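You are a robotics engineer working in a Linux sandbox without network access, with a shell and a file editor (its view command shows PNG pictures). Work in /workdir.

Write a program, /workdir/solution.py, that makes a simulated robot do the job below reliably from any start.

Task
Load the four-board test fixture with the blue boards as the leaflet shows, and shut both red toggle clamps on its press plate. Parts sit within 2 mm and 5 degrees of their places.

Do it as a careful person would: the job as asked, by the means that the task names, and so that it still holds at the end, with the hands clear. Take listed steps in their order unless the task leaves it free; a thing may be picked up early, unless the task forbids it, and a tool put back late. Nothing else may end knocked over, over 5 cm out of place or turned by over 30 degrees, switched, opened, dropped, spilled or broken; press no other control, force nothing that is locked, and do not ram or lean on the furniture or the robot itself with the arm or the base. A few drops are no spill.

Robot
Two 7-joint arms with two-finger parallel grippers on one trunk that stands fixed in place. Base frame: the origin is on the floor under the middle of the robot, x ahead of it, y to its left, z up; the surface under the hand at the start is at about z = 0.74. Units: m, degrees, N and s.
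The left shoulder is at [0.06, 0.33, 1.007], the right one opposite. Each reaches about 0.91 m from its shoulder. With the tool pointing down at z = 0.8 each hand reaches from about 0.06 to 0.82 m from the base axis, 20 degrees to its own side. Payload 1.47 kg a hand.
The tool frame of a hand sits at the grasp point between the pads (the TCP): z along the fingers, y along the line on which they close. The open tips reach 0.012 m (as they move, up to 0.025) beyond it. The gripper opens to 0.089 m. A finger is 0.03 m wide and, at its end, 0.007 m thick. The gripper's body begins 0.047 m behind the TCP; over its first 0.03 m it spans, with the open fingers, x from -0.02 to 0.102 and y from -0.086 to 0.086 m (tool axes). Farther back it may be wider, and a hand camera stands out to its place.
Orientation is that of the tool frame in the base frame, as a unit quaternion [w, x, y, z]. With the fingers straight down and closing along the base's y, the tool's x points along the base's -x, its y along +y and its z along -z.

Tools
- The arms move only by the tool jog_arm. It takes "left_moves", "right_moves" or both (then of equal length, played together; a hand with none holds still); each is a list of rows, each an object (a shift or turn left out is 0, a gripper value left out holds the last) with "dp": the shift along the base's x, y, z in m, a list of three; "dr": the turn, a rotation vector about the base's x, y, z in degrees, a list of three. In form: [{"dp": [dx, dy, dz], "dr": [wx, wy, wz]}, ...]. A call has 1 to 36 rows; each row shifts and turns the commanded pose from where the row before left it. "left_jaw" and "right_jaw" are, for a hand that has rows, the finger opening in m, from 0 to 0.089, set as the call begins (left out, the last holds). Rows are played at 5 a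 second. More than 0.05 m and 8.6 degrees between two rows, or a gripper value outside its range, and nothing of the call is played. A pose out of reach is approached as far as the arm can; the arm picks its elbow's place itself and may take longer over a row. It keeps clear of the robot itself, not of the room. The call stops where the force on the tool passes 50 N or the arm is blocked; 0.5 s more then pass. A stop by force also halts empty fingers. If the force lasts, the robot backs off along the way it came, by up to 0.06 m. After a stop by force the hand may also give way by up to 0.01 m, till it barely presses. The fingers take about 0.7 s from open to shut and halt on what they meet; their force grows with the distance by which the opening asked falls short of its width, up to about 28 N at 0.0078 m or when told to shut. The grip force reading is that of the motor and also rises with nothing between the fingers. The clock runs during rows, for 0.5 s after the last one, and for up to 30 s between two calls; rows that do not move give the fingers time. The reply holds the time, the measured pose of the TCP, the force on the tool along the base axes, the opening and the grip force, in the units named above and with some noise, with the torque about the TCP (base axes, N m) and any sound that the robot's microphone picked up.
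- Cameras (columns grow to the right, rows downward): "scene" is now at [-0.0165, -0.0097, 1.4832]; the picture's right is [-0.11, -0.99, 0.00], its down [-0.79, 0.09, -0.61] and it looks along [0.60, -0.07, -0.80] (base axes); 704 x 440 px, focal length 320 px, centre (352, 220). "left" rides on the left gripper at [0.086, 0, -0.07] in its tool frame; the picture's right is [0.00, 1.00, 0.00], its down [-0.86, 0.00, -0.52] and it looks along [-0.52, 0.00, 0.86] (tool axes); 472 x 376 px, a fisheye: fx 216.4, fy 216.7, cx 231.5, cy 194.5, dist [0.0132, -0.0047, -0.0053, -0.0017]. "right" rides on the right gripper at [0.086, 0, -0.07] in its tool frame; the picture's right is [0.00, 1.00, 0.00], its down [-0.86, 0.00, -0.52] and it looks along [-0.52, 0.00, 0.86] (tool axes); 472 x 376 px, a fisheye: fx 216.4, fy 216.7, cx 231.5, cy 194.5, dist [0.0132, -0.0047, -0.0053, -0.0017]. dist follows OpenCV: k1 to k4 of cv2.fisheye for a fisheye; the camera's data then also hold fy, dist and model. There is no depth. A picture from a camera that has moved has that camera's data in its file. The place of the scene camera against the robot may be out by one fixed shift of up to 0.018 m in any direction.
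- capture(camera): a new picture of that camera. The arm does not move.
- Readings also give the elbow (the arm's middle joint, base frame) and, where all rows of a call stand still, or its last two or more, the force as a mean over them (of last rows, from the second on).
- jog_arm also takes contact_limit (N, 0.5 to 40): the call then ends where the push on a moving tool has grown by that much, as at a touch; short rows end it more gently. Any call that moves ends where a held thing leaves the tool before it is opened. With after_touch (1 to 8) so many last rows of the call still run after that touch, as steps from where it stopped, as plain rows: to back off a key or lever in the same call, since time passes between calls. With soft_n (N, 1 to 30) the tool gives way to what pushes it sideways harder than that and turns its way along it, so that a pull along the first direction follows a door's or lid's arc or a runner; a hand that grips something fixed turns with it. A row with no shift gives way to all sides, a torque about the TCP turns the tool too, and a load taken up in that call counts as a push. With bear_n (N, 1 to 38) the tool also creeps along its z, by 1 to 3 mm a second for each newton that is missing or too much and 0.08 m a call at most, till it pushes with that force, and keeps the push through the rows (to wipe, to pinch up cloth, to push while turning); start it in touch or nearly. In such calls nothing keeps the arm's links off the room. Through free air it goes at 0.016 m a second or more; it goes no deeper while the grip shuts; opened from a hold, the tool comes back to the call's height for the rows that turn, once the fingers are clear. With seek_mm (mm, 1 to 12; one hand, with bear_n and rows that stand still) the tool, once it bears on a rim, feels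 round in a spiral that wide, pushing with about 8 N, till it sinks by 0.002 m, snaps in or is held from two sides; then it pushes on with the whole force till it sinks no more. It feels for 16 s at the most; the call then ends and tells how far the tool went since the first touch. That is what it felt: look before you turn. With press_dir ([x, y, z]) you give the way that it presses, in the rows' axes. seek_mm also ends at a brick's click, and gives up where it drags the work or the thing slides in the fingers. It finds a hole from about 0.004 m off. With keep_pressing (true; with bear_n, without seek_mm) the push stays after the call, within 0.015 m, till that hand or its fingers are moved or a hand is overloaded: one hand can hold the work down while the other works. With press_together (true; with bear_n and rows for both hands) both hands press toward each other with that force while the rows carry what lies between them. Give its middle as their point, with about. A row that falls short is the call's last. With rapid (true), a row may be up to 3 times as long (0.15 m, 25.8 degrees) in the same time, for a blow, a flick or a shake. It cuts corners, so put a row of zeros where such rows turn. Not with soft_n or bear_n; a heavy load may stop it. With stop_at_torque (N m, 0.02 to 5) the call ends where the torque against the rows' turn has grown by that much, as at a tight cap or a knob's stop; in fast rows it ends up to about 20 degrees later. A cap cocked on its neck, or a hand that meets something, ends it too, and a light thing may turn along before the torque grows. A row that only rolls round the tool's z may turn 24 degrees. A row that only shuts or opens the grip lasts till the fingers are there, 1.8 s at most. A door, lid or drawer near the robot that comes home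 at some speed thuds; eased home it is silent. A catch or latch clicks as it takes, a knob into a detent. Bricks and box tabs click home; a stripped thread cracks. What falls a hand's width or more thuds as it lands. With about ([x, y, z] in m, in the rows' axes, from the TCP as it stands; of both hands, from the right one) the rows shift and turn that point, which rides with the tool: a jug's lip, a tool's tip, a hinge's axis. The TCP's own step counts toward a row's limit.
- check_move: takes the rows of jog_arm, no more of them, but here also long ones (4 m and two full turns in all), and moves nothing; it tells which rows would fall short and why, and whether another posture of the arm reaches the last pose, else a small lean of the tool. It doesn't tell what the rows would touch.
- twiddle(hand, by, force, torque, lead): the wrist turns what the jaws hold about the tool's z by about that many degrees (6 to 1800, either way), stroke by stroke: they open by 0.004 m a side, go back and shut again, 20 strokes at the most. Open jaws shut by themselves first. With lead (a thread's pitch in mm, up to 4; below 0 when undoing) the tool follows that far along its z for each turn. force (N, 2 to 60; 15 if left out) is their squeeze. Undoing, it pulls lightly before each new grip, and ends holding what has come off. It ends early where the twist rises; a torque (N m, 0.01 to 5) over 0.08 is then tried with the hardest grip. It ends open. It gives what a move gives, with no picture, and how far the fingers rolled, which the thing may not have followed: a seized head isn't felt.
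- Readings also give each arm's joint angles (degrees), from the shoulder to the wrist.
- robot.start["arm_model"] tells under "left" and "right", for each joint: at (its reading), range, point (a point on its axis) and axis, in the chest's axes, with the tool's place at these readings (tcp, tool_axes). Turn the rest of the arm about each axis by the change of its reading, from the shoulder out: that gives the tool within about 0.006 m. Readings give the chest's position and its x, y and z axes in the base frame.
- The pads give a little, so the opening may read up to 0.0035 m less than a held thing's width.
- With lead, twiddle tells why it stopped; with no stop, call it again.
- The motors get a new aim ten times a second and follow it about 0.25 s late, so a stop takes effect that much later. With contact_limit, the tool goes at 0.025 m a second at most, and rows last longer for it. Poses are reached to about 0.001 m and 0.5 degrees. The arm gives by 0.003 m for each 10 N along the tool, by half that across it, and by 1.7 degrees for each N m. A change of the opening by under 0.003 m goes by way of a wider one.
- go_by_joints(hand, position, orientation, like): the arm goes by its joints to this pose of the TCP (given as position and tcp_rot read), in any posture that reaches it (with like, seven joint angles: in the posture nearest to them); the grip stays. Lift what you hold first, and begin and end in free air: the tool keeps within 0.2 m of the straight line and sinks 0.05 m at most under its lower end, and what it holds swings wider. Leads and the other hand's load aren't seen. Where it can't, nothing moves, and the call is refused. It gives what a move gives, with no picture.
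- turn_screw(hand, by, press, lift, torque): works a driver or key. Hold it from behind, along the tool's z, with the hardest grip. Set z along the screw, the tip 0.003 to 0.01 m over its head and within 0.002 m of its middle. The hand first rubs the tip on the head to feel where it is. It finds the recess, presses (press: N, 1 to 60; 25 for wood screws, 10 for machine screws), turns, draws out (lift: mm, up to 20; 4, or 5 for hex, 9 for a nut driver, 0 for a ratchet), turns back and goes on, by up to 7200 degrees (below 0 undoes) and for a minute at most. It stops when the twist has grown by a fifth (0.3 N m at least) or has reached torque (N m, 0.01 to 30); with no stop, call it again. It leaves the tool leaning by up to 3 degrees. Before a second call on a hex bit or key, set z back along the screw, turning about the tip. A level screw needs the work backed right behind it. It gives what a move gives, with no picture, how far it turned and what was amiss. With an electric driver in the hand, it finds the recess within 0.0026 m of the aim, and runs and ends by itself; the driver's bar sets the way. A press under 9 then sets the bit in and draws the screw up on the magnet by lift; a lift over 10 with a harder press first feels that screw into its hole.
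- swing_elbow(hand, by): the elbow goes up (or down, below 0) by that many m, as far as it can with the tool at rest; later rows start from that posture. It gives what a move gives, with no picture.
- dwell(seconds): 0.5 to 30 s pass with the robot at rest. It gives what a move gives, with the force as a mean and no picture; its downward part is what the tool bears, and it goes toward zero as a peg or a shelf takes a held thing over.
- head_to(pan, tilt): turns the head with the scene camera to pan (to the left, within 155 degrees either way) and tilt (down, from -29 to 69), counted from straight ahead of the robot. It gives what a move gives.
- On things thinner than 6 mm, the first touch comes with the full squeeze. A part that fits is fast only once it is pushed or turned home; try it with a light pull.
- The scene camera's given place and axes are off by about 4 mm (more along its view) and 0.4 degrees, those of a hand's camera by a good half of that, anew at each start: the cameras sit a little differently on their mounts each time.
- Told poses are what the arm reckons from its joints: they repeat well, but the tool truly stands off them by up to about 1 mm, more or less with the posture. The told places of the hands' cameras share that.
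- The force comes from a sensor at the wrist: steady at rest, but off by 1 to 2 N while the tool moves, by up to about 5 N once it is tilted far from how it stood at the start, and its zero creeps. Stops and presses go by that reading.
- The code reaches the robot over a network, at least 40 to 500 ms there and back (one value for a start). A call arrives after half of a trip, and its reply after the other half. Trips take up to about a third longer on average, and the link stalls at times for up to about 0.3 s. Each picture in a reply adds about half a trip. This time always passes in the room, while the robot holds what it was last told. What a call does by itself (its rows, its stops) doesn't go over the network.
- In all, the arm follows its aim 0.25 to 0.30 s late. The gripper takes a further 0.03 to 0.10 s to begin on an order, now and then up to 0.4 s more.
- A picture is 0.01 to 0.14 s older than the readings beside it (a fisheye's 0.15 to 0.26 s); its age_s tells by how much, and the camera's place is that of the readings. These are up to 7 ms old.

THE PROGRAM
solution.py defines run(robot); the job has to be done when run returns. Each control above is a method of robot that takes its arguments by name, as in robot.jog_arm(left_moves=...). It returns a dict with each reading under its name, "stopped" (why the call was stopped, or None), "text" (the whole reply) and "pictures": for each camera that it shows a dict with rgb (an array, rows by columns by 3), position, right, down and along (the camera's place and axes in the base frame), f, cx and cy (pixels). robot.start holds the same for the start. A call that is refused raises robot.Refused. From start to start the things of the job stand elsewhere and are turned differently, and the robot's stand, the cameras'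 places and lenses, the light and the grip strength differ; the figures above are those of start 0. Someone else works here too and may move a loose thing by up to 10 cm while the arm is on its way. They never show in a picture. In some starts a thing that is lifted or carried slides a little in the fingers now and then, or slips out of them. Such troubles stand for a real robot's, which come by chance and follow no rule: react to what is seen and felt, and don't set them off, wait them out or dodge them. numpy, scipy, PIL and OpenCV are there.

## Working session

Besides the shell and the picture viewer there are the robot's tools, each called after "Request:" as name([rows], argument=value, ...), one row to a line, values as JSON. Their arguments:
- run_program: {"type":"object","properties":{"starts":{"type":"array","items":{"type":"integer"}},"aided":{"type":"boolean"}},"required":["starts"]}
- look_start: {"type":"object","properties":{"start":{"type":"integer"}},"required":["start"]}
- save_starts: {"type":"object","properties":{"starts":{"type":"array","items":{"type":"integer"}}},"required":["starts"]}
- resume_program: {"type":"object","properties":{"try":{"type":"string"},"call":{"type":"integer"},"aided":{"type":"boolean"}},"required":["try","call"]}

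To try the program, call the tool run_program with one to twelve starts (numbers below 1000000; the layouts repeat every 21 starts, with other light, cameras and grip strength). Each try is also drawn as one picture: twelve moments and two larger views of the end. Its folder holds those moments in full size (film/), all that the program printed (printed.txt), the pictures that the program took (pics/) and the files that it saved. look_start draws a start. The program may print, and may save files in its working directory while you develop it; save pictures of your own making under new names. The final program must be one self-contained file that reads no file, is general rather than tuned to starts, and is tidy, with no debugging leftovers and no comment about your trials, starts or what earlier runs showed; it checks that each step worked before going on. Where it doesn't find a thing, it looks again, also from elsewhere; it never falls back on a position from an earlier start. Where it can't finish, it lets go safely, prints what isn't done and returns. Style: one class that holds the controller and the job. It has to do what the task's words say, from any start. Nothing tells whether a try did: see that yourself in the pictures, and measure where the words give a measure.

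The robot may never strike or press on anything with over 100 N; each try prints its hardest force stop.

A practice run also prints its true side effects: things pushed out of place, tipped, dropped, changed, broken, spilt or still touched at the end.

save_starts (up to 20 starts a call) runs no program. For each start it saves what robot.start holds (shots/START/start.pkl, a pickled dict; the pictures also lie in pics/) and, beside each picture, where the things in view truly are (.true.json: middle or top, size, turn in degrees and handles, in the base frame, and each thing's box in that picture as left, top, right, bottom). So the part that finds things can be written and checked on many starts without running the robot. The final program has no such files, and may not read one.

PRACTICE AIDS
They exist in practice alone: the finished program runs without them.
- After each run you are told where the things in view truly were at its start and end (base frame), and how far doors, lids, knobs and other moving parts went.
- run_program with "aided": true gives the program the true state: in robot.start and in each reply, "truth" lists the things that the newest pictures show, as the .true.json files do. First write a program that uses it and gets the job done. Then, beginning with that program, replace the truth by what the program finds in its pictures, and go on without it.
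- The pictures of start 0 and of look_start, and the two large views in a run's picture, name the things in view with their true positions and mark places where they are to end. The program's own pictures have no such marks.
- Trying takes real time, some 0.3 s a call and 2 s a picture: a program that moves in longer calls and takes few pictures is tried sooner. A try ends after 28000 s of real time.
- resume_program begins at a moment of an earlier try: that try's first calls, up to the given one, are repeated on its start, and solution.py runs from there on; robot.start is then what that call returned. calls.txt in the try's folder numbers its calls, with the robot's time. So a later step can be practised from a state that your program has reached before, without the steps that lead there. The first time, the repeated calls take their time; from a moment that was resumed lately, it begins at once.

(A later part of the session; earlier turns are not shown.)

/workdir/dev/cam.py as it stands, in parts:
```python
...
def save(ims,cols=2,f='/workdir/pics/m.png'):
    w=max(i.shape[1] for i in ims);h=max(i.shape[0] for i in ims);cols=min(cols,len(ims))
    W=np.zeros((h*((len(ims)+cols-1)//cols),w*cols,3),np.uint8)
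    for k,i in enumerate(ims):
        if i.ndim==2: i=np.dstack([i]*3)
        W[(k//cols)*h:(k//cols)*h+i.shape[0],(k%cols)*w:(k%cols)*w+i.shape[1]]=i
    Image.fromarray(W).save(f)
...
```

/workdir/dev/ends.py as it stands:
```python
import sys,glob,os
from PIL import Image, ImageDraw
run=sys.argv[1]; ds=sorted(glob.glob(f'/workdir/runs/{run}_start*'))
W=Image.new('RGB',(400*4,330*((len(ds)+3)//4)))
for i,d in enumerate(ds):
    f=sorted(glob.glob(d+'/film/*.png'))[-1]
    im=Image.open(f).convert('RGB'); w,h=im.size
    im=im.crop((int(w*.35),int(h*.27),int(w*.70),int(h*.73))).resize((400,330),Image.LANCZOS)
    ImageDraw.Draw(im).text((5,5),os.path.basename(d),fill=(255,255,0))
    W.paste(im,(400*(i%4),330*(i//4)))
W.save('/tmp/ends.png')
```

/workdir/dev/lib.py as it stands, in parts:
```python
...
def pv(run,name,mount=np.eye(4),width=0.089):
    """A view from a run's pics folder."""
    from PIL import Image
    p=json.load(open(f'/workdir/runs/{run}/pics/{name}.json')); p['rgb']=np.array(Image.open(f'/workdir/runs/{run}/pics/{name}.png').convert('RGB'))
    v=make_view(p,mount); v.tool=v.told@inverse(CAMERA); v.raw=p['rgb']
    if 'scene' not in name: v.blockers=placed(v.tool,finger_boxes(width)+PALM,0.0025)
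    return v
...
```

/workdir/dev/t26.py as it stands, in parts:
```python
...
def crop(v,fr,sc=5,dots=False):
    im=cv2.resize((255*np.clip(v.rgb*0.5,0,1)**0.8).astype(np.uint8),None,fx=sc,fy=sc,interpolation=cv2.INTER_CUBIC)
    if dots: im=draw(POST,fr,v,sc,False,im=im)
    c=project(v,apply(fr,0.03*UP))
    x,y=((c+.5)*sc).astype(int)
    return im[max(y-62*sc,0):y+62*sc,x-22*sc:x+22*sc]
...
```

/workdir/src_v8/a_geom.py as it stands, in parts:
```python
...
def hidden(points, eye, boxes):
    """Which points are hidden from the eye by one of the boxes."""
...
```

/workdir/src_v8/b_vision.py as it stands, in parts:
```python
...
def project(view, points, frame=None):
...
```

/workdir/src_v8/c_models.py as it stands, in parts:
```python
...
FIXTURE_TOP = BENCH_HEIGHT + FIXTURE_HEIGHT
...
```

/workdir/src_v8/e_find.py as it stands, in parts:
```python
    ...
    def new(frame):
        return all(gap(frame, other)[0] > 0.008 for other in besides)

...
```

View /tmp/m.png

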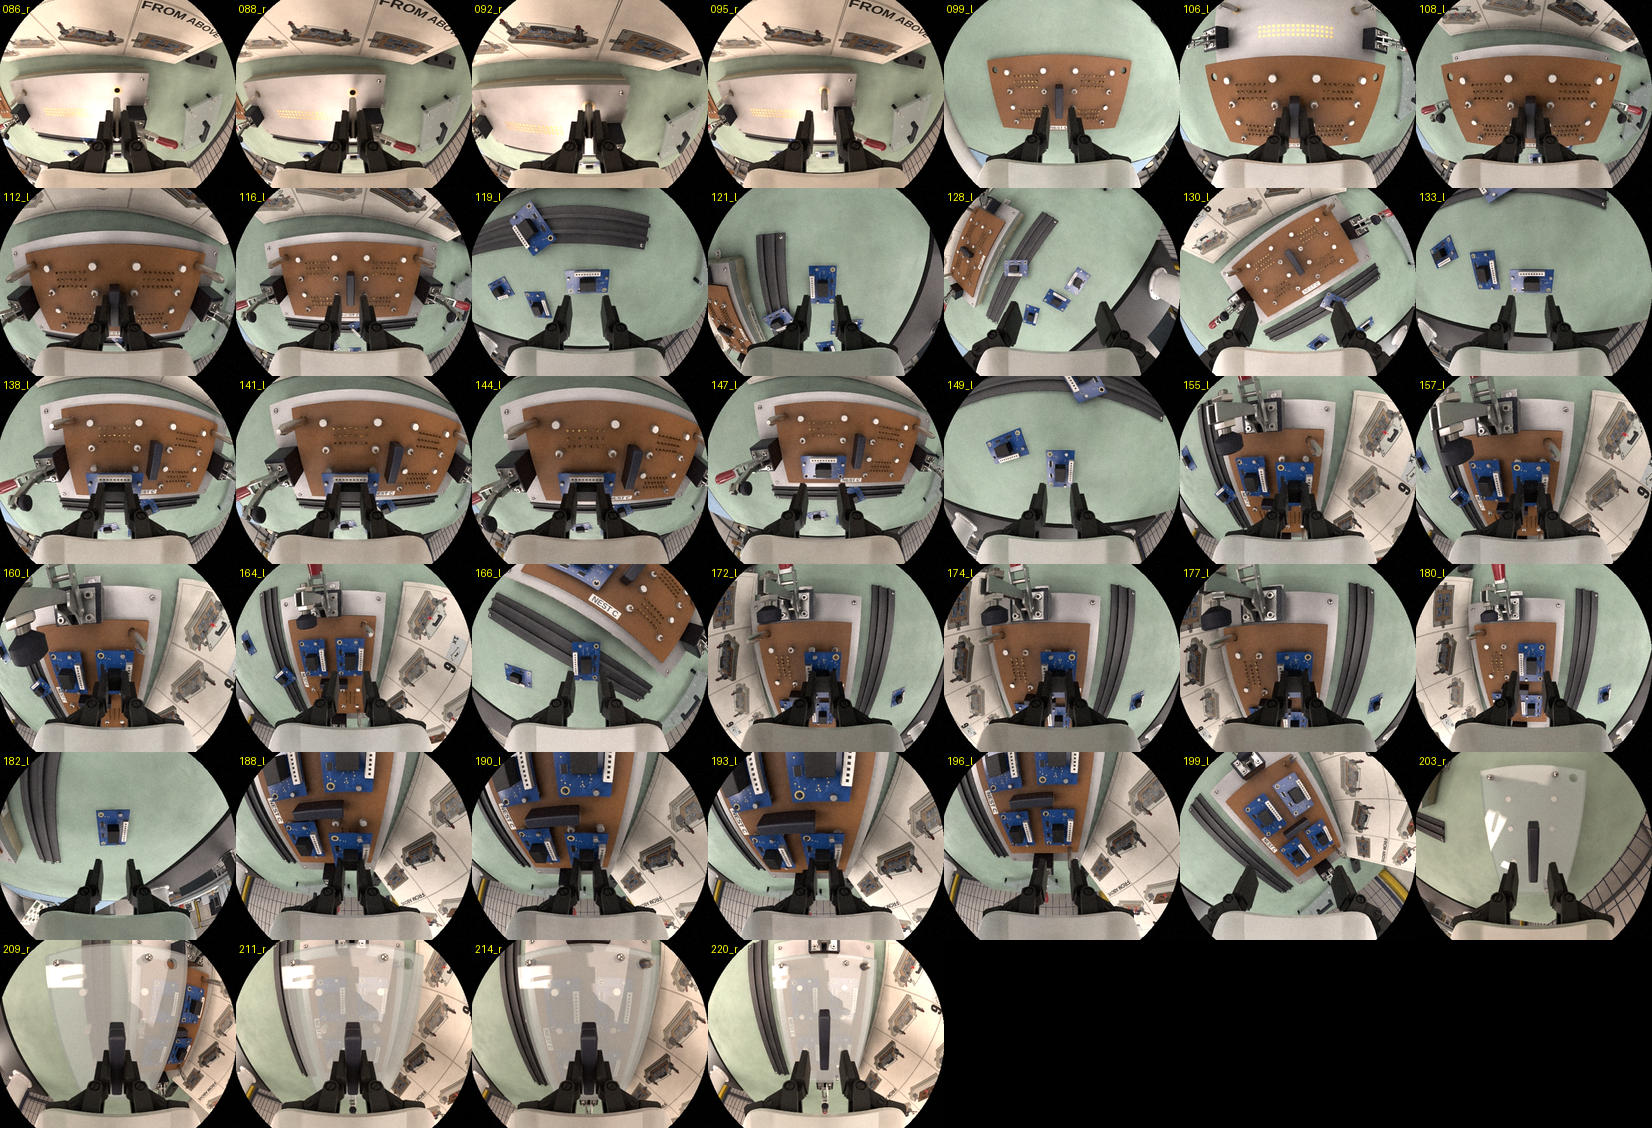

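Request:
run_program(starts=[178,179,180,181,182,183,184,185,186,187,188,189])

```text
start 178: the program ran to its end; ended at 504 s after 237 calls; force stops 0; side effects: none; picture: runs/033_start178/film.png
truly, at the start (base frame, m): guide post middle [0.758, -0.175, 0.78], turned 90.0 degrees; guide post middle [0.758, -0.225, 0.78], turned 90.0 degrees; probe nest middle [0.679, 0.496, 0.752], turned -52.0 degrees; timer board middle [0.377, 0.183, 0.749], turned 159.0 degrees; timer board middle [0.476, 0.353, 0.749], turned -14.0 degrees; timer board middle [0.517, 0.047, 0.755], turned -90.0 degrees; timer board middle [0.476, 0.163, 0.757], turned 114.0 degrees; press plate middle [0.542, -0.226, 0.772], turned -29.0 degrees; second clamp bar middle [0.638, -0.038, 0.871], turned to 88.0 degrees (shut 0.0, open 88.0); second toggle clamp middle [0.638, -0.077, 0.854], turned to 58.0 degrees (shut 0.0, open 58.0); first clamp bar middle [0.638, 0.238, 0.871], turned to 88.0 degrees (shut 0.0, open 88.0); first toggle clamp middle [0.638, 0.277, 0.854], turned to 58.0 degrees (shut 0.0, open 58.0); leaflet middle [0.855, 0.11, 0.873], turned -86.0 degrees
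truly, at the end (base frame, m): guide post middle [0.69, 0.206, 0.801], turned 89.0 degrees; probe nest middle [0.638, 0.099, 0.794], turned -90.0 degrees; timer board middle [0.669, 0.048, 0.802], turned -90.0 degrees; timer board middle [0.67, 0.152, 0.802], turned -90.0 degrees; timer board middle [0.607, 0.047, 0.802], turned -90.0 degrees; timer board middle [0.607, 0.151, 0.802], turned -90.0 degrees; press plate middle [0.639, 0.1, 0.819], turned -90.0 degrees; first toggle clamp middle [0.638, 0.235, 0.877], turned to -0.0 degrees (shut 0.0, open 58.0); first clamp bar middle [0.638, 0.213, 0.835], turned to 0.0 degrees (shut 0.0, open 88.0)
truly, parts that move: second clamp bar turns from 0 (shut) to 88 (open) degrees: 88 at the start, 0 to 88 on the way, 0 at the end; second toggle clamp turns from 0 (shut) to 58 (open) degrees: 58 at the start, -0 to 58 on the way, -0 at the end; first clamp bar turns from 0 (shut) to 88 (open) degrees: 88 at the start, 0 to 88 on the way, 0 at the end; first toggle clamp turns from 0 (shut) to 58 (open) degrees: 58 at the start, -0 to 58 on the way, -0 at the end
Trouble: the probe nest is no longer where it was.
Trouble: the board slipped out of the fingers.
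The fixture is loaded and both clamps are shut.

start 179: the program ran to its end; ended at 524 s after 212 calls; force stops 0; side effects: none; picture: runs/033_start179/film.png
truly, at the start (base frame, m): guide post middle [0.758, -0.225, 0.78], turned 90.0 degrees; guide post middle [0.758, -0.275, 0.78], turned 90.0 degrees; probe nest middle [0.494, 0.437, 0.752], turned -87.0 degrees; timer board middle [0.376, 0.02, 0.749], turned 102.0 degrees; timer board middle [0.493, 0.226, 0.758], turned 128.0 degrees; timer board middle [0.673, -0.176, 0.749], turned 9.0 degrees; timer board middle [0.406, -0.085, 0.749], turned 166.0 degrees; press plate middle [0.42, -0.278, 0.772], turned 66.0 degrees; first clamp bar middle [0.638, 0.188, 0.871], turned to 88.0 degrees (shut 0.0, open 88.0); first toggle clamp middle [0.638, 0.227, 0.854], turned to 58.0 degrees (shut 0.0, open 58.0); second clamp bar middle [0.638, -0.088, 0.871], turned to 88.0 degrees (shut 0.0, open 88.0); second toggle clamp middle [0.638, -0.127, 0.854], turned to 58.0 degrees (shut 0.0, open 58.0)
truly, at the end (base frame, m): guide post middle [0.69, 0.156, 0.801], turned 90.0 degrees; probe nest middle [0.638, 0.05, 0.794], turned -90.0 degrees; timer board middle [0.607, 0.102, 0.802], turned -90.0 degrees; timer board middle [0.668, -0.002, 0.802], turned -90.0 degrees; timer board middle [0.606, -0.001, 0.802], turned -90.0 degrees; timer board middle [0.669, 0.102, 0.802], turned -90.0 degrees; press plate middle [0.638, 0.05, 0.819], turned -90.0 degrees; first toggle clamp middle [0.638, 0.185, 0.877], turned to -0.0 degrees (shut 0.0, open 58.0); first clamp bar middle [0.638, 0.163, 0.835], turned to 0.0 degrees (shut 0.0, open 88.0); second toggle clamp middle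 [0.638, -0.085, 0.877], turned to -0.0 degrees (shut 0.0, open 58.0)
truly, parts that move: first clamp bar turns from 0 (shut) to 88 (open) degrees: 88 at the start, 0 to 88 on the way, 0 at the end; first toggle clamp turns from 0 (shut) to 58 (open) degrees: 58 at the start, -0 to 58 on the way, -0 at the end; second clamp bar turns from 0 (shut) to 88 (open) degrees: 88 at the start, 0 to 88 on the way, 0 at the end; second toggle clamp turns from 0 (shut) to 58 (open) degrees: 58 at the start, -0 to 58 on the way, -0 at the end
Trouble: the probe nest is no longer where it was.
The fixture is loaded and both clamps are shut.

start 180: the program ran to its end; ended at 426 s after 172 calls; force stops 0; side effects: none; picture: runs/033_start180/film.png
truly, at the start (base frame, m): guide post middle [0.758, -0.275, 0.78], turned 90.0 degrees; guide post middle [0.758, -0.325, 0.78], turned 90.0 degrees; probe nest middle [0.491, 0.325, 0.752], turned 149.0 degrees; timer board middle [0.412, 0.133, 0.749], turned 120.0 degrees; timer board middle [0.364, -0.061, 0.749], turned -76.0 degrees; timer board middle [0.497, 0.036, 0.758], turned -105.0 degrees; timer board middle [0.436, -0.072, 0.749], turned 91.0 degrees; press plate middle [0.562, -0.342, 0.772], turned -167.0 degrees; second clamp bar middle [0.638, -0.138, 0.871], turned to 88.0 degrees (shut 0.0, open 88.0); second toggle clamp middle [0.638, -0.177, 0.854], turned to 58.0 degrees (shut 0.0, open 58.0); first clamp bar middle [0.638, 0.138, 0.871], turned to 88.0 degrees (shut 0.0, open 88.0); first toggle clamp middle [0.638, 0.178, 0.854], turned to 58.0 degrees (shut 0.0, open 58.0)
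truly, at the end (base frame, m): guide post middle [0.69, 0.106, 0.8], turned 105.0 degrees; guide post middle [0.69, -0.106, 0.8], turned 31.0 degrees; probe nest middle [0.637, 0.0, 0.794], turned -90.0 degrees; timer board middle [0.668, -0.052, 0.802], turned -90.0 degrees; timer board middle [0.606, -0.051, 0.802], turned -90.0 degrees; timer board middle [0.668, 0.052, 0.802], turned -90.0 degrees; timer board middle [0.606, 0.053, 0.802], turned -90.0 degrees; press plate middle [0.638, 0.001, 0.819], turned -90.0 degrees; first toggle clamp middle [0.638, 0.135, 0.877], turned to -0.0 degrees (shut 0.0, open 58.0); second toggle clamp middle [0.638, -0.135, 0.877], turned to -0.0 degrees (shut 0.0, open 58.0); first clamp bar middle [0.638, 0.113, 0.835], turned to 0.0 degrees (shut 0.0, open 88.0); second clamp bar middle [0.638, -0.113, 0.835], turned to 0.0 degrees (shut 0.0, open 88.0)
truly, parts that move: second clamp bar turns from 0 (shut) to 88 (open) degrees: 88 at the start, 0 to 88 on the way, 0 at the end; second toggle clamp turns from 0 (shut) to 58 (open) degrees: 58 at the start, -0 to 58 on the way, -0 at the end; first clamp bar turns from 0 (shut) to 88 (open) degrees: 88 at the start, 0 to 88 on the way, 0 at the end; first toggle clamp turns from 0 (shut) to 58 (open) degrees: 58 at the start, -0 to 58 on the way, -0 at the end
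The fixture is loaded and both clamps are shut.

start 181: the program ran to its end; ended at 419 s after 179 calls; force stops 0; side effects: none; picture: runs/033_start181/film.png
truly, at the start (base frame, m): guide post middle [0.758, -0.325, 0.78], turned 90.0 degrees; guide post middle [0.758, -0.375, 0.78], turned 90.0 degrees; probe nest middle [0.649, 0.328, 0.752], turned -10.0 degrees; timer board middle [0.369, -0.008, 0.749], turned 162.0 degrees; timer board middle [0.493, -0.137, 0.758], turned 11.0 degrees; timer board middle [0.462, -0.23, 0.755], turned -10.0 degrees; timer board middle [0.396, -0.151, 0.749], turned -89.0 degrees; press plate middle [0.542, -0.428, 0.772], turned 62.0 degrees; first clamp bar middle [0.638, 0.088, 0.871], turned to 88.0 degrees (shut 0.0, open 88.0); first toggle clamp middle [0.638, 0.128, 0.854], turned to 58.0 degrees (shut 0.0, open 58.0); second clamp bar middle [0.638, -0.188, 0.871], turned to 88.0 degrees (shut 0.0, open 88.0); second toggle clamp middle [0.638, -0.227, 0.854], turned to 58.0 degrees (shut 0.0, open 58.0)
truly, at the end (base frame, m): guide post middle [0.69, 0.056, 0.8], turned 148.0 degrees; guide post middle [0.69, -0.156, 0.8], turned 79.0 degrees; probe nest middle [0.638, -0.05, 0.794], turned -90.0 degrees; timer board middle [0.669, 0.002, 0.802], turned -90.0 degrees; timer board middle [0.607, -0.102, 0.802], turned -90.0 degrees; timer board middle [0.669, -0.103, 0.802], turned -90.0 degrees; timer board middle [0.607, 0.002, 0.802], turned -90.0 degrees; press plate middle [0.638, -0.05, 0.819], turned -90.0 degrees; second toggle clamp middle [0.638, -0.185, 0.877], turned to -0.0 degrees (shut 0.0, open 58.0); second clamp bar middle [0.638, -0.163, 0.835], turned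 to 0.0 degrees (shut 0.0, open 88.0); first toggle clamp middle [0.638, 0.085, 0.877], turned to -0.0 degrees (shut 0.0, open 58.0)
truly, parts that move: first clamp bar turns from 0 (shut) to 88 (open) degrees: 88 at the start, 0 to 88 on the way, 0 at the end; first toggle clamp turns from 0 (shut) to 58 (open) degrees: 58 at the start, -0 to 58 on the way, -0 at the end; second clamp bar turns from 0 (shut) to 88 (open) degrees: 88 at the start, 0 to 88 on the way, 0 at the end; second toggle clamp turns from 0 (shut) to 58 (open) degrees: 58 at the start, -0 to 58 on the way, -0 at the end
The fixture is loaded and both clamps are shut.

start 182: the program ran to its end; ended at 502 s after 233 calls; force stops 0; side effects: none; picture: runs/033_start182/film.png
truly, at the start (base frame, m): guide post middle [0.808, -0.225, 0.78], turned 90.0 degrees; guide post middle [0.808, -0.275, 0.78], turned 90.0 degrees; probe nest middle [0.667, 0.375, 0.752], turned 93.0 degrees; timer board middle [0.543, 0.2, 0.758], turned -90.0 degrees; timer board middle [0.41, -0.005, 0.749], turned 149.0 degrees; timer board middle [0.549, 0.052, 0.758], turned 47.0 degrees; timer board middle [0.526, -0.088, 0.757], turned 77.0 degrees; press plate middle [0.559, -0.271, 0.772], turned -29.0 degrees; first clamp bar middle [0.688, 0.188, 0.871], turned to 88.0 degrees (shut 0.0, open 88.0); first toggle clamp middle [0.688, 0.228, 0.854], turned to 58.0 degrees (shut 0.0, open 58.0); second clamp bar middle [0.688, -0.088, 0.871], turned to 88.0 degrees (shut 0.0, open 88.0); second toggle clamp middle [0.688, -0.127, 0.854], turned to 58.0 degrees (shut 0.0, open 58.0)
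truly, at the end (base frame, m): guide post middle [0.741, 0.156, 0.801], turned 102.0 degrees; probe nest middle [0.688, 0.05, 0.794], turned -90.0 degrees; timer board middle [0.657, -0.002, 0.802], turned -90.0 degrees; timer board middle [0.657, 0.102, 0.802], turned -90.0 degrees; timer board middle [0.718, 0.102, 0.802], turned -90.0 degrees; timer board middle [0.719, -0.002, 0.802], turned -90.0 degrees; press plate middle [0.689, 0.05, 0.819], turned -90.0 degrees; first toggle clamp middle [0.688, 0.185, 0.877], turned to -0.0 degrees (shut 0.0, open 58.0)
truly, parts that move: first clamp bar turns from 0 (shut) to 88 (open) degrees: 88 at the start, 0 to 88 on the way, 0 at the end; first toggle clamp turns from 0 (shut) to 58 (open) degrees: 58 at the start, -0 to 58 on the way, -0 at the end; second clamp bar turns from 0 (shut) to 88 (open) degrees: 88 at the start, 0 to 88 on the way, 0 at the end; second toggle clamp turns from 0 (shut) to 58 (open) degrees: 58 at the start, -0 to 58 on the way, -0 at the end
The fixture is loaded and both clamps are shut.

start 183: the program ran to its end; ended at 414 s after 177 calls; force stops 0; side effects: none; picture: runs/033_start183/film.png
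truly, at the start (base frame, m): guide post middle [0.808, -0.275, 0.78], turned 90.0 degrees; guide post middle [0.808, -0.325, 0.78], turned 90.0 degrees; probe nest middle [0.549, 0.376, 0.752], turned 114.0 degrees; timer board middle [0.498, 0.117, 0.754], turned -122.0 degrees; timer board middle [0.719, 0.242, 0.749], turned -61.0 degrees; timer board middle [0.549, -0.136, 0.758], turned 14.0 degrees; timer board middle [0.421, -0.107, 0.749], turned -119.0 degrees; press plate middle [0.477, -0.309, 0.772], turned 161.0 degrees; second clamp bar middle [0.688, -0.138, 0.871], turned to 88.0 degrees (shut 0.0, open 88.0); second toggle clamp middle [0.688, -0.177, 0.854], turned to 58.0 degrees (shut 0.0, open 58.0); first clamp bar middle [0.688, 0.138, 0.871], turned to 88.0 degrees (shut 0.0, open 88.0); first toggle clamp middle [0.688, 0.177, 0.854], turned to 58.0 degrees (shut 0.0, open 58.0)
truly, at the end (base frame, m): guide post middle [0.74, -0.106, 0.8], turned 90.0 degrees; guide post middle [0.74, 0.106, 0.8], turned 122.0 degrees; probe nest middle [0.689, 0.0, 0.794], turned -90.0 degrees; timer board middle [0.657, -0.052, 0.802], turned -90.0 degrees; timer board middle [0.719, -0.052, 0.802], turned -90.0 degrees; timer board middle [0.719, 0.053, 0.802], turned -90.0 degrees; timer board middle [0.657, 0.052, 0.802], turned -90.0 degrees; press plate middle [0.688, 0.0, 0.819], turned -90.0 degrees; second toggle clamp middle [0.688, -0.135, 0.877], turned to -0.0 degrees (shut 0.0, open 58.0); first toggle clamp middle [0.688, 0.135, 0.877], turned to -0.0 degrees (shut 0.0, open 58.0)
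truly, parts that move: second clamp bar turns from 0 (shut) to 88 (open) degrees: 88 at the start, 0 to 88 on the way, 0 at the end; second toggle clamp turns from 0 (shut) to 58 (open) degrees: 58 at the start, -0 to 58 on the way, -0 at the end; first clamp bar turns from 0 (shut) to 88 (open) degrees: 88 at the start, 0 to 88 on the way, 0 at the end; first toggle clamp turns from 0 (shut) to 58 (open) degrees: 58 at the start, -0 to 58 on the way, -0 at the end
The fixture is loaded and both clamps are shut.

start 184: the program ran to its end; ended at 490 s after 204 calls; force stops 0; side effects: none; picture: runs/033_start184/film.png
truly, at the start (base frame, m): guide post middle [0.758, -0.175, 0.78], turned 90.0 degrees; guide post middle [0.758, -0.225, 0.78], turned 90.0 degrees; probe nest middle [0.666, 0.471, 0.752], turned -98.0 degrees; timer board middle [0.418, 0.354, 0.749], turned -34.0 degrees; timer board middle [0.449, 0.032, 0.754], turned -68.0 degrees; timer board middle [0.354, 0.025, 0.749], turned -2.0 degrees; timer board middle [0.476, 0.167, 0.757], turned -158.0 degrees; press plate middle [0.577, -0.276, 0.772], turned 160.0 degrees; second clamp bar middle [0.638, -0.038, 0.871], turned to 88.0 degrees (shut 0.0, open 88.0); second toggle clamp middle [0.638, -0.077, 0.854], turned to 58.0 degrees (shut 0.0, open 58.0); first clamp bar middle [0.638, 0.238, 0.871], turned to 88.0 degrees (shut 0.0, open 88.0); first toggle clamp middle [0.638, 0.278, 0.854], turned to 58.0 degrees (shut 0.0, open 58.0)
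truly, at the end (base frame, m): guide post middle [0.69, 0.206, 0.801], turned 90.0 degrees; probe nest middle [0.638, 0.1, 0.794], turned -90.0 degrees; timer board middle [0.669, 0.047, 0.802], turned -91.0 degrees; timer board middle [0.607, 0.152, 0.802], turned -90.0 degrees; timer board middle [0.669, 0.152, 0.802], turned -90.0 degrees; timer board middle [0.607, 0.048, 0.802], turned -90.0 degrees; press plate middle [0.638, 0.101, 0.819], turned -90.0 degrees; first toggle clamp middle [0.638, 0.235, 0.877], turned to -0.0 degrees (shut 0.0, open 58.0); first clamp bar middle [0.638, 0.213, 0.835], turned to 0.0 degrees (shut 0.0, open 88.0)
truly, parts that move: second clamp bar turns from 0 (shut) to 88 (open) degrees: 88 at the start, 0 to 88 on the way, 0 at the end; second toggle clamp turns from 0 (shut) to 58 (open) degrees: 58 at the start, -0 to 58 on the way, -0 at the end; first clamp bar turns from 0 (shut) to 88 (open) degrees: 88 at the start, 0 to 88 on the way, 0 at the end; first toggle clamp turns from 0 (shut) to 58 (open) degrees: 58 at the start, -0 to 58 on the way, -0 at the end
Trouble: the board slipped out of the fingers.
The fixture is loaded and both clamps are shut.

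start 185: the program ran to its end; ended at 536 s after 227 calls; force stops 0; side effects: none; picture: runs/033_start185/film.png
truly, at the start (base frame, m): guide post middle [0.808, -0.375, 0.78], turned 90.0 degrees; guide post middle [0.808, -0.425, 0.78], turned 90.0 degrees; probe nest middle [0.687, 0.184, 0.752], turned 4.0 degrees; timer board middle [0.458, 0.05, 0.749], turned 164.0 degrees; timer board middle [0.547, -0.038, 0.758], turned 52.0 degrees; timer board middle [0.554, -0.183, 0.758], turned -122.0 degrees; timer board middle [0.418, -0.139, 0.749], turned -66.0 degrees; press plate middle [0.596, -0.363, 0.772], turned 162.0 degrees; first toggle clamp middle [0.688, 0.078, 0.854], turned to 58.0 degrees (shut 0.0, open 58.0); first clamp bar middle [0.688, 0.038, 0.871], turned to 88.0 degrees (shut 0.0, open 88.0); second clamp bar middle [0.688, -0.238, 0.871], turned to 88.0 degrees (shut 0.0, open 88.0); second toggle clamp middle [0.688, -0.277, 0.854], turned to 58.0 degrees (shut 0.0, open 58.0)
truly, at the end (base frame, m): guide post middle [0.74, 0.006, 0.8], turned 135.0 degrees; probe nest middle [0.688, -0.1, 0.794], turned -90.0 degrees; timer board middle [0.719, -0.151, 0.802], turned -90.0 degrees; timer board middle [0.719, -0.047, 0.802], turned -90.0 degrees; timer board middle [0.657, -0.048, 0.802], turned -89.0 degrees; timer board middle [0.657, -0.152, 0.802], turned -90.0 degrees; press plate middle [0.688, -0.1, 0.819], turned -90.0 degrees; second toggle clamp middle [0.688, -0.235, 0.877], turned to -0.0 degrees (shut 0.0, open 58.0); second clamp bar middle [0.688, -0.213, 0.835], turned to 0.0 degrees (shut 0.0, open 88.0)
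truly, parts that move: first toggle clamp turns from 0 (shut) to 58 (open) degrees: 58 at the start, -0 to 58 on the way, -0 at the end; first clamp bar turns from 0 (shut) to 88 (open) degrees: 88 at the start, 0 to 88 on the way, 0 at the end; second clamp bar turns from 0 (shut) to 88 (open) degrees: 88 at the start, 0 to 88 on the way, 0 at the end; second toggle clamp turns from 0 (shut) to 58 (open) degrees: 58 at the start, -0 to 58 on the way, -0 at the end
Trouble: the probe nest is no longer where it was.
The fixture is loaded and both clamps are shut.

start 186: the program ran to its end; ended at 515 s after 222 calls; force stops 0; side effects: none; picture: runs/033_start186/film.png
truly, at the start (base frame, m): guide post middle [0.758, -0.275, 0.78], turned 90.0 degrees; guide post middle [0.758, -0.325, 0.78], turned 90.0 degrees; probe nest middle [0.532, 0.337, 0.752], turned -32.0 degrees; timer board middle [0.526, 0.091, 0.754], turned -94.0 degrees; timer board middle [0.38, -0.123, 0.749], turned 60.0 degrees; timer board middle [0.394, 0.104, 0.749], turned -53.0 degrees; timer board middle [0.494, -0.124, 0.758], turned -125.0 degrees; press plate middle [0.433, -0.321, 0.772], turned 13.0 degrees; second clamp bar middle [0.638, -0.138, 0.871], turned to 88.0 degrees (shut 0.0, open 88.0); second toggle clamp middle [0.638, -0.177, 0.854], turned to 58.0 degrees (shut 0.0, open 58.0); first clamp bar middle [0.638, 0.138, 0.871], turned to 88.0 degrees (shut 0.0, open 88.0); first toggle clamp middle [0.638, 0.178, 0.854], turned to 58.0 degrees (shut 0.0, open 58.0)
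truly, at the end (base frame, m): guide post middle [0.69, 0.106, 0.801], turned 116.0 degrees; probe nest middle [0.638, 0.001, 0.794], turned -90.0 degrees; timer board middle [0.668, -0.051, 0.802], turned -90.0 degrees; timer board middle [0.607, -0.051, 0.802], turned -90.0 degrees; timer board middle [0.607, 0.053, 0.802], turned -91.0 degrees; timer board middle [0.669, 0.053, 0.802], turned -90.0 degrees; press plate middle [0.639, 0.0, 0.819], turned -90.0 degrees; first toggle clamp middle [0.638, 0.135, 0.877], turned to -0.0 degrees (shut 0.0, open 58.0); second toggle clamp middle [0.638, -0.135, 0.877], turned to -0.0 degrees (shut 0.0, open 58.0); first clamp bar middle [0.638, 0.113, 0.835], turned to 0.0 degrees (shut 0.0, open 88.0); second clamp bar middle [0.638, -0.113, 0.835], turned to 0.0 degrees (shut 0.0, open 88.0)
truly, parts that move: second clamp bar turns from 0 (shut) to 88 (open) degrees: 88 at the start, 0 to 88 on the way, 0 at the end; second toggle clamp turns from 0 (shut) to 58 (open) degrees: 58 at the start, -0 to 58 on the way, -0 at the end; first clamp bar turns from 0 (shut) to 88 (open) degrees: 88 at the start, 0 to 88 on the way, 0 at the end; first toggle clamp turns from 0 (shut) to 58 (open) degrees: 58 at the start, -0 to 58 on the way, -0 at the end
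Trouble: the guide post slipped out of the fingers.
Trouble: the press plate is no longer where it was.
The fixture is loaded and both clamps are shut.

start 187: the program ran to its end; ended at 417 s after 192 calls; force stops 0; side effects: none; picture: runs/033_start187/film.png
truly, at the start (base frame, m): guide post middle [0.758, -0.175, 0.78], turned 90.0 degrees; guide post middle [0.758, -0.225, 0.78], turned 90.0 degrees; probe nest middle [0.608, 0.447, 0.752], turned 92.0 degrees; timer board middle [0.356, 0.166, 0.749], turned 63.0 degrees; timer board middle [0.476, 0.192, 0.757], turned 84.0 degrees; timer board middle [0.511, 0.013, 0.757], turned -80.0 degrees; timer board middle [0.401, -0.066, 0.749], turned -107.0 degrees; press plate middle [0.546, -0.282, 0.772], turned 140.0 degrees; second clamp bar middle [0.638, -0.038, 0.871], turned to 88.0 degrees (shut 0.0, open 88.0); second toggle clamp middle [0.638, -0.077, 0.854], turned to 58.0 degrees (shut 0.0, open 58.0); first clamp bar middle [0.638, 0.238, 0.871], turned to 88.0 degrees (shut 0.0, open 88.0); first toggle clamp middle [0.638, 0.278, 0.854], turned to 58.0 degrees (shut 0.0, open 58.0)
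truly, at the end (base frame, m): guide post middle [0.69, 0.206, 0.8], turned 90.0 degrees; probe nest middle [0.638, 0.1, 0.794], turned -90.0 degrees; timer board middle [0.668, 0.047, 0.802], turned -90.0 degrees; timer board middle [0.607, 0.152, 0.802], turned -90.0 degrees; timer board middle [0.606, 0.048, 0.802], turned -91.0 degrees; timer board middle [0.67, 0.151, 0.802], turned -90.0 degrees; press plate middle [0.638, 0.1, 0.819], turned -90.0 degrees; first toggle clamp middle [0.638, 0.235, 0.877], turned to -0.0 degrees (shut 0.0, open 58.0); first clamp bar middle [0.638, 0.213, 0.835], turned to 0.0 degrees (shut 0.0, open 88.0)
truly, parts that move: second clamp bar turns from 0 (shut) to 88 (open) degrees: 88 at the start, 0 to 88 on the way, 0 at the end; second toggle clamp turns from 0 (shut) to 58 (open) degrees: 58 at the start, -0 to 58 on the way, -0 at the end; first clamp bar turns from 0 (shut) to 88 (open) degrees: 88 at the start, 0 to 88 on the way, 0 at the end; first toggle clamp turns from 0 (shut) to 58 (open) degrees: 58 at the start, -0 to 58 on the way, -0 at the end
The fixture is loaded and both clamps are shut.

start 188: the program ran to its end; ended at 534 s after 195 calls; force stops 0; side effects: none; picture: runs/033_start188/film.png
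truly, at the start (base frame, m): guide post middle [0.808, -0.225, 0.78], turned 90.0 degrees; guide post middle [0.808, -0.275, 0.78], turned 90.0 degrees; probe nest middle [0.58, 0.448, 0.752], turned -76.0 degrees; timer board middle [0.474, 0.23, 0.749], turned 121.0 degrees; timer board middle [0.571, 0.169, 0.755], turned 75.0 degrees; timer board middle [0.446, 0.117, 0.749], turned 31.0 degrees; timer board middle [0.512, -0.049, 0.755], turned 56.0 degrees; press plate middle [0.588, -0.31, 0.772], turned 73.0 degrees; first clamp bar middle [0.688, 0.188, 0.871], turned to 88.0 degrees (shut 0.0, open 88.0); first toggle clamp middle [0.688, 0.228, 0.854], turned to 58.0 degrees (shut 0.0, open 58.0); second clamp bar middle [0.688, -0.088, 0.871], turned to 88.0 degrees (shut 0.0, open 88.0); second toggle clamp middle [0.688, -0.127, 0.854], turned to 58.0 degrees (shut 0.0, open 58.0)
truly, at the end (base frame, m): guide post middle [0.74, -0.056, 0.8], turned 75.0 degrees; guide post middle [0.74, 0.156, 0.8], turned 90.0 degrees; probe nest middle [0.688, 0.05, 0.794], turned -90.0 degrees; timer board middle [0.656, -0.002, 0.802], turned -90.0 degrees; timer board middle [0.719, -0.002, 0.802], turned -90.0 degrees; timer board middle [0.657, 0.102, 0.802], turned -90.0 degrees; timer board middle [0.719, 0.102, 0.802], turned -90.0 degrees; press plate middle [0.688, 0.05, 0.819], turned -90.0 degrees; first toggle clamp middle [0.688, 0.185, 0.877], turned to -0.0 degrees (shut 0.0, open 58.0)
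truly, parts that move: first clamp bar turns from 0 (shut) to 88 (open) degrees: 88 at the start, 0 to 88 on the way, 0 at the end; first toggle clamp turns from 0 (shut) to 58 (open) degrees: 58 at the start, -0 to 58 on the way, -0 at the end; second clamp bar turns from 0 (shut) to 88 (open) degrees: 88 at the start, 0 to 88 on the way, 0 at the end; second toggle clamp turns from 0 (shut) to 58 (open) degrees: 58 at the start, -0 to 58 on the way, -0 at the end
The fixture is loaded and both clamps are shut.

start 189: the program ran to its end; ended at 392 s after 177 calls; force stops 0; side effects: none; picture: runs/033_start189/film.png
truly, at the start (base frame, m): guide post middle [0.758, -0.325, 0.78], turned 90.0 degrees; guide post middle [0.758, -0.375, 0.78], turned 90.0 degrees; probe nest middle [0.572, 0.298, 0.752], turned 142.0 degrees; timer board middle [0.369, -0.109, 0.749], turned -90.0 degrees; timer board middle [0.356, -0.209, 0.749], turned -170.0 degrees; timer board middle [0.349, -0.004, 0.749], turned 110.0 degrees; timer board middle [0.474, -0.047, 0.757], turned -132.0 degrees; press plate middle [0.579, -0.439, 0.772], turned -96.0 degrees; second clamp bar middle [0.638, -0.188, 0.871], turned to 88.0 degrees (shut 0.0, open 88.0); second toggle clamp middle [0.638, -0.227, 0.854], turned to 58.0 degrees (shut 0.0, open 58.0); first clamp bar middle [0.638, 0.088, 0.871], turned to 88.0 degrees (shut 0.0, open 88.0); first toggle clamp middle [0.638, 0.128, 0.854], turned to 58.0 degrees (shut 0.0, open 58.0)
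truly, at the end (base frame, m): guide post middle [0.69, 0.056, 0.801], turned 149.0 degrees; guide post middle [0.69, -0.156, 0.8], turned 90.0 degrees; probe nest middle [0.638, -0.05, 0.794], turned -90.0 degrees; timer board middle [0.607, -0.101, 0.802], turned -90.0 degrees; timer board middle [0.669, -0.101, 0.802], turned -90.0 degrees; timer board middle [0.606, 0.002, 0.802], turned -90.0 degrees; timer board middle [0.668, 0.002, 0.802], turned -90.0 degrees; press plate middle [0.639, -0.05, 0.819], turned -90.0 degrees; second toggle clamp middle [0.638, -0.185, 0.877], turned to -0.0 degrees (shut 0.0, open 58.0); second clamp bar middle [0.638, -0.163, 0.835], turned to 0.0 degrees (shut 0.0, open 88.0); first toggle clamp middle [0.638, 0.085, 0.877], turned to -0.0 degrees (shut 0.0, open 58.0)
truly, parts that move: second clamp bar turns from 0 (shut) to 88 (open) degrees: 88 at the start, 0 to 88 on the way, 0 at the end; second toggle clamp turns from 0 (shut) to 58 (open) degrees: 58 at the start, -0 to 58 on the way, -0 at the end; first clamp bar turns from 0 (shut) to 88 (open) degrees: 88 at the start, 0 to 88 on the way, 0 at the end; first toggle clamp turns from 0 (shut) to 58 (open) degrees: 58 at the start, -0 to 58 on the way, -0 at the end
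The fixture is loaded and both clamps are shut.
```

```bash
cd /workdir; python dev/ends.py 033; cat > /tmp/posts.py <<'E'
exec(open('/workdir/dev/lib.py').read())
from PIL import Image, ImageDraw
fx={178:(0.638,0.1),179:(0.638,0.05),182:(0.688,0.05),184:(0.638,0.1),185:(0.688,-0.1),186:(0.638,0),187:(0.638,0.1)}
W=Image.new('RGB',(230*7,230*3))
for c,(s,(x,y)) in enumerate(fx.items()):
    run=f'033_start{s}'; names=[os.path.basename(f)[:-4] for f in sorted(glob.glob(f'runs/{run}/pics/*.png')) if 'scene' not in f][-9:]
    tip=np.array([[x+0.052,y-0.106,FIXTURE_TOP+0.045]]); opts=[]
    for n in names:
        v=pv(run,n,width=0.034); p=project(v,tip)[0]
        if not hidden(tip,v.frame[:3,3],v.blockers)[0] and 30<p[0]<440 and 15<p[1]<320: opts.append((n,v,p))
    for r,(n,v,p) in enumerate(opts[-3:]):
        im=Image.fromarray(v.raw).crop((int(p[0]-45),int(p[1]-45),int(p[0]+45),int(p[1]+45))).resize((230,230),Image.LANCZOS)
        ImageDraw.Draw(im).text((3,3),f'{s} {n}',fill=(255,0,0)); W.paste(im,(230*c,230*r))
W.save('/tmp/m.png')
E
python /tmp/posts.py; python -c "
from PIL import Image
Image.open('/tmp/ends.png').resize((1280,792)).save('/tmp/ends.png')"
```

```text
(no output)
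```

View /tmp/ends.png

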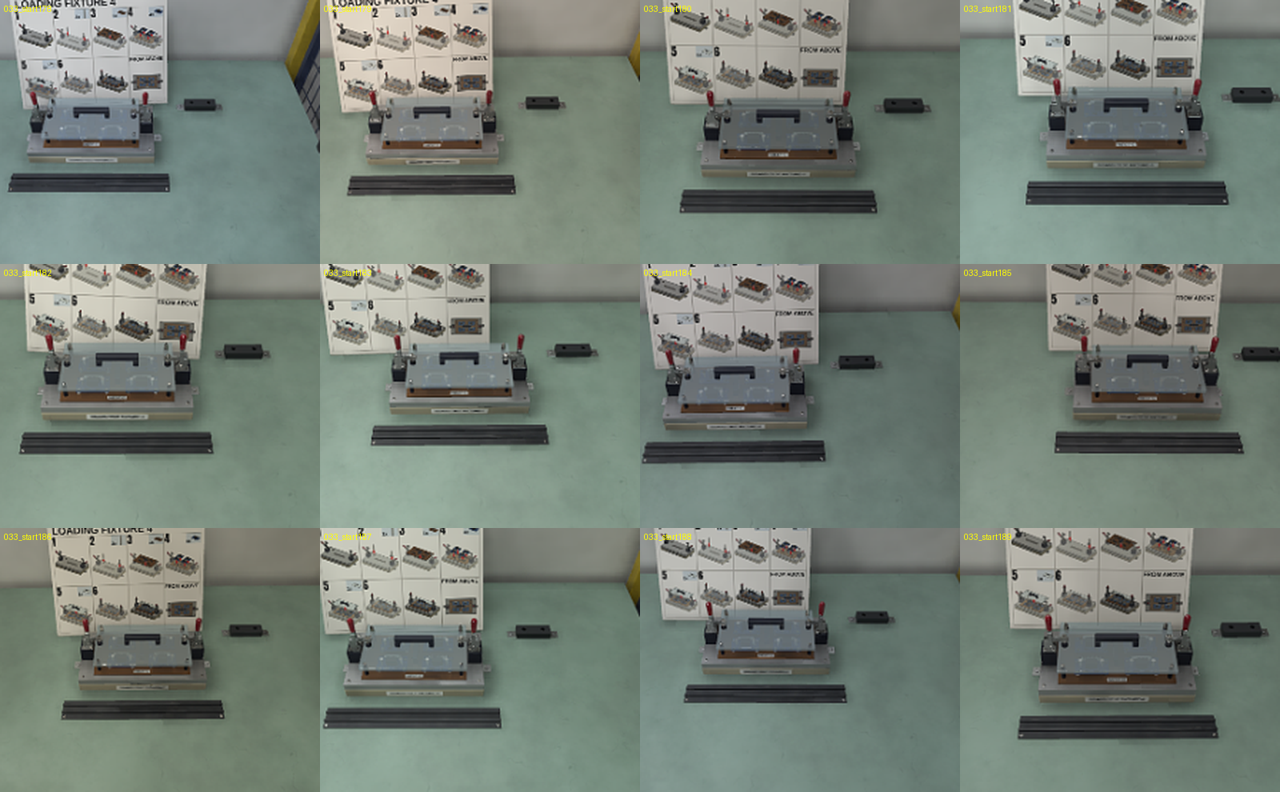

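View /tmp/m.png

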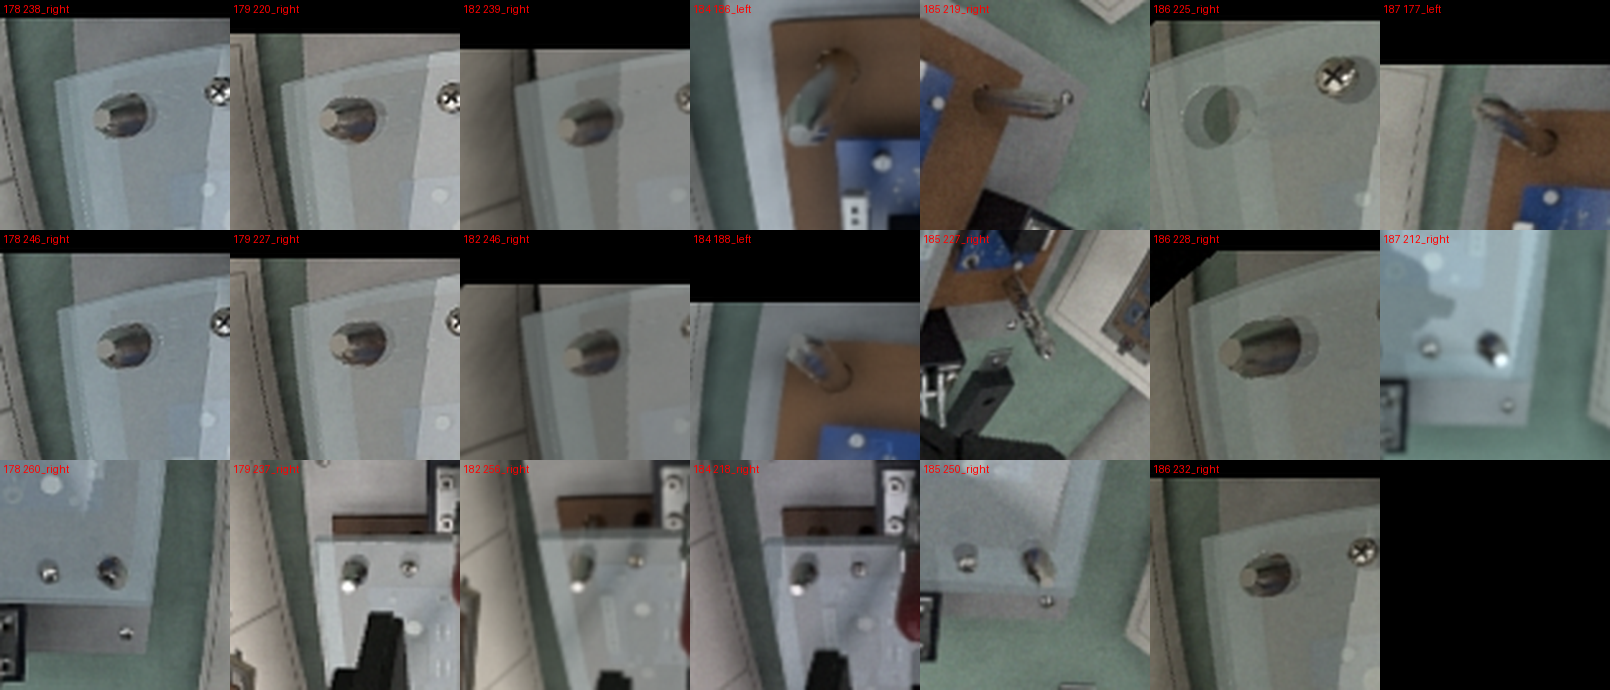

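```bash
cd /workdir; cmp solution.py runs/033_start189/solution.py && cmp solution.py runs/032_start160/solution.py && echo "same as tested"; grep -nE "open\(|pickle|truth|aided|import |Debug|TODO|start [0-9]" solution.py; grep -n "print(" solution.py; grep -c "^class " solution.py; awk 'length>120' solution.py | wc -l; grep -l "slipped" runs/03[23]_start*/printed.txt | wc -l; grep -lE "no longer|missed" runs/03[23]_start*/printed.txt | wc -l
```

```text
same as tested
1:from itertools import product
2:from types import SimpleNamespace
4:import cv2
5:import numpy as np
6:from scipy import ndimage
7:from scipy.spatial.transform import Rotation
2036:                    return print('The fixture is loaded and both clamps are shut.')
2038:                print(f'Trouble: {trouble}.')
2051:            print(f'Trouble: {trouble}.')
2054:        print('Not done:', '; '.join(left or ['hands not parked']))
1
0
7
9
```

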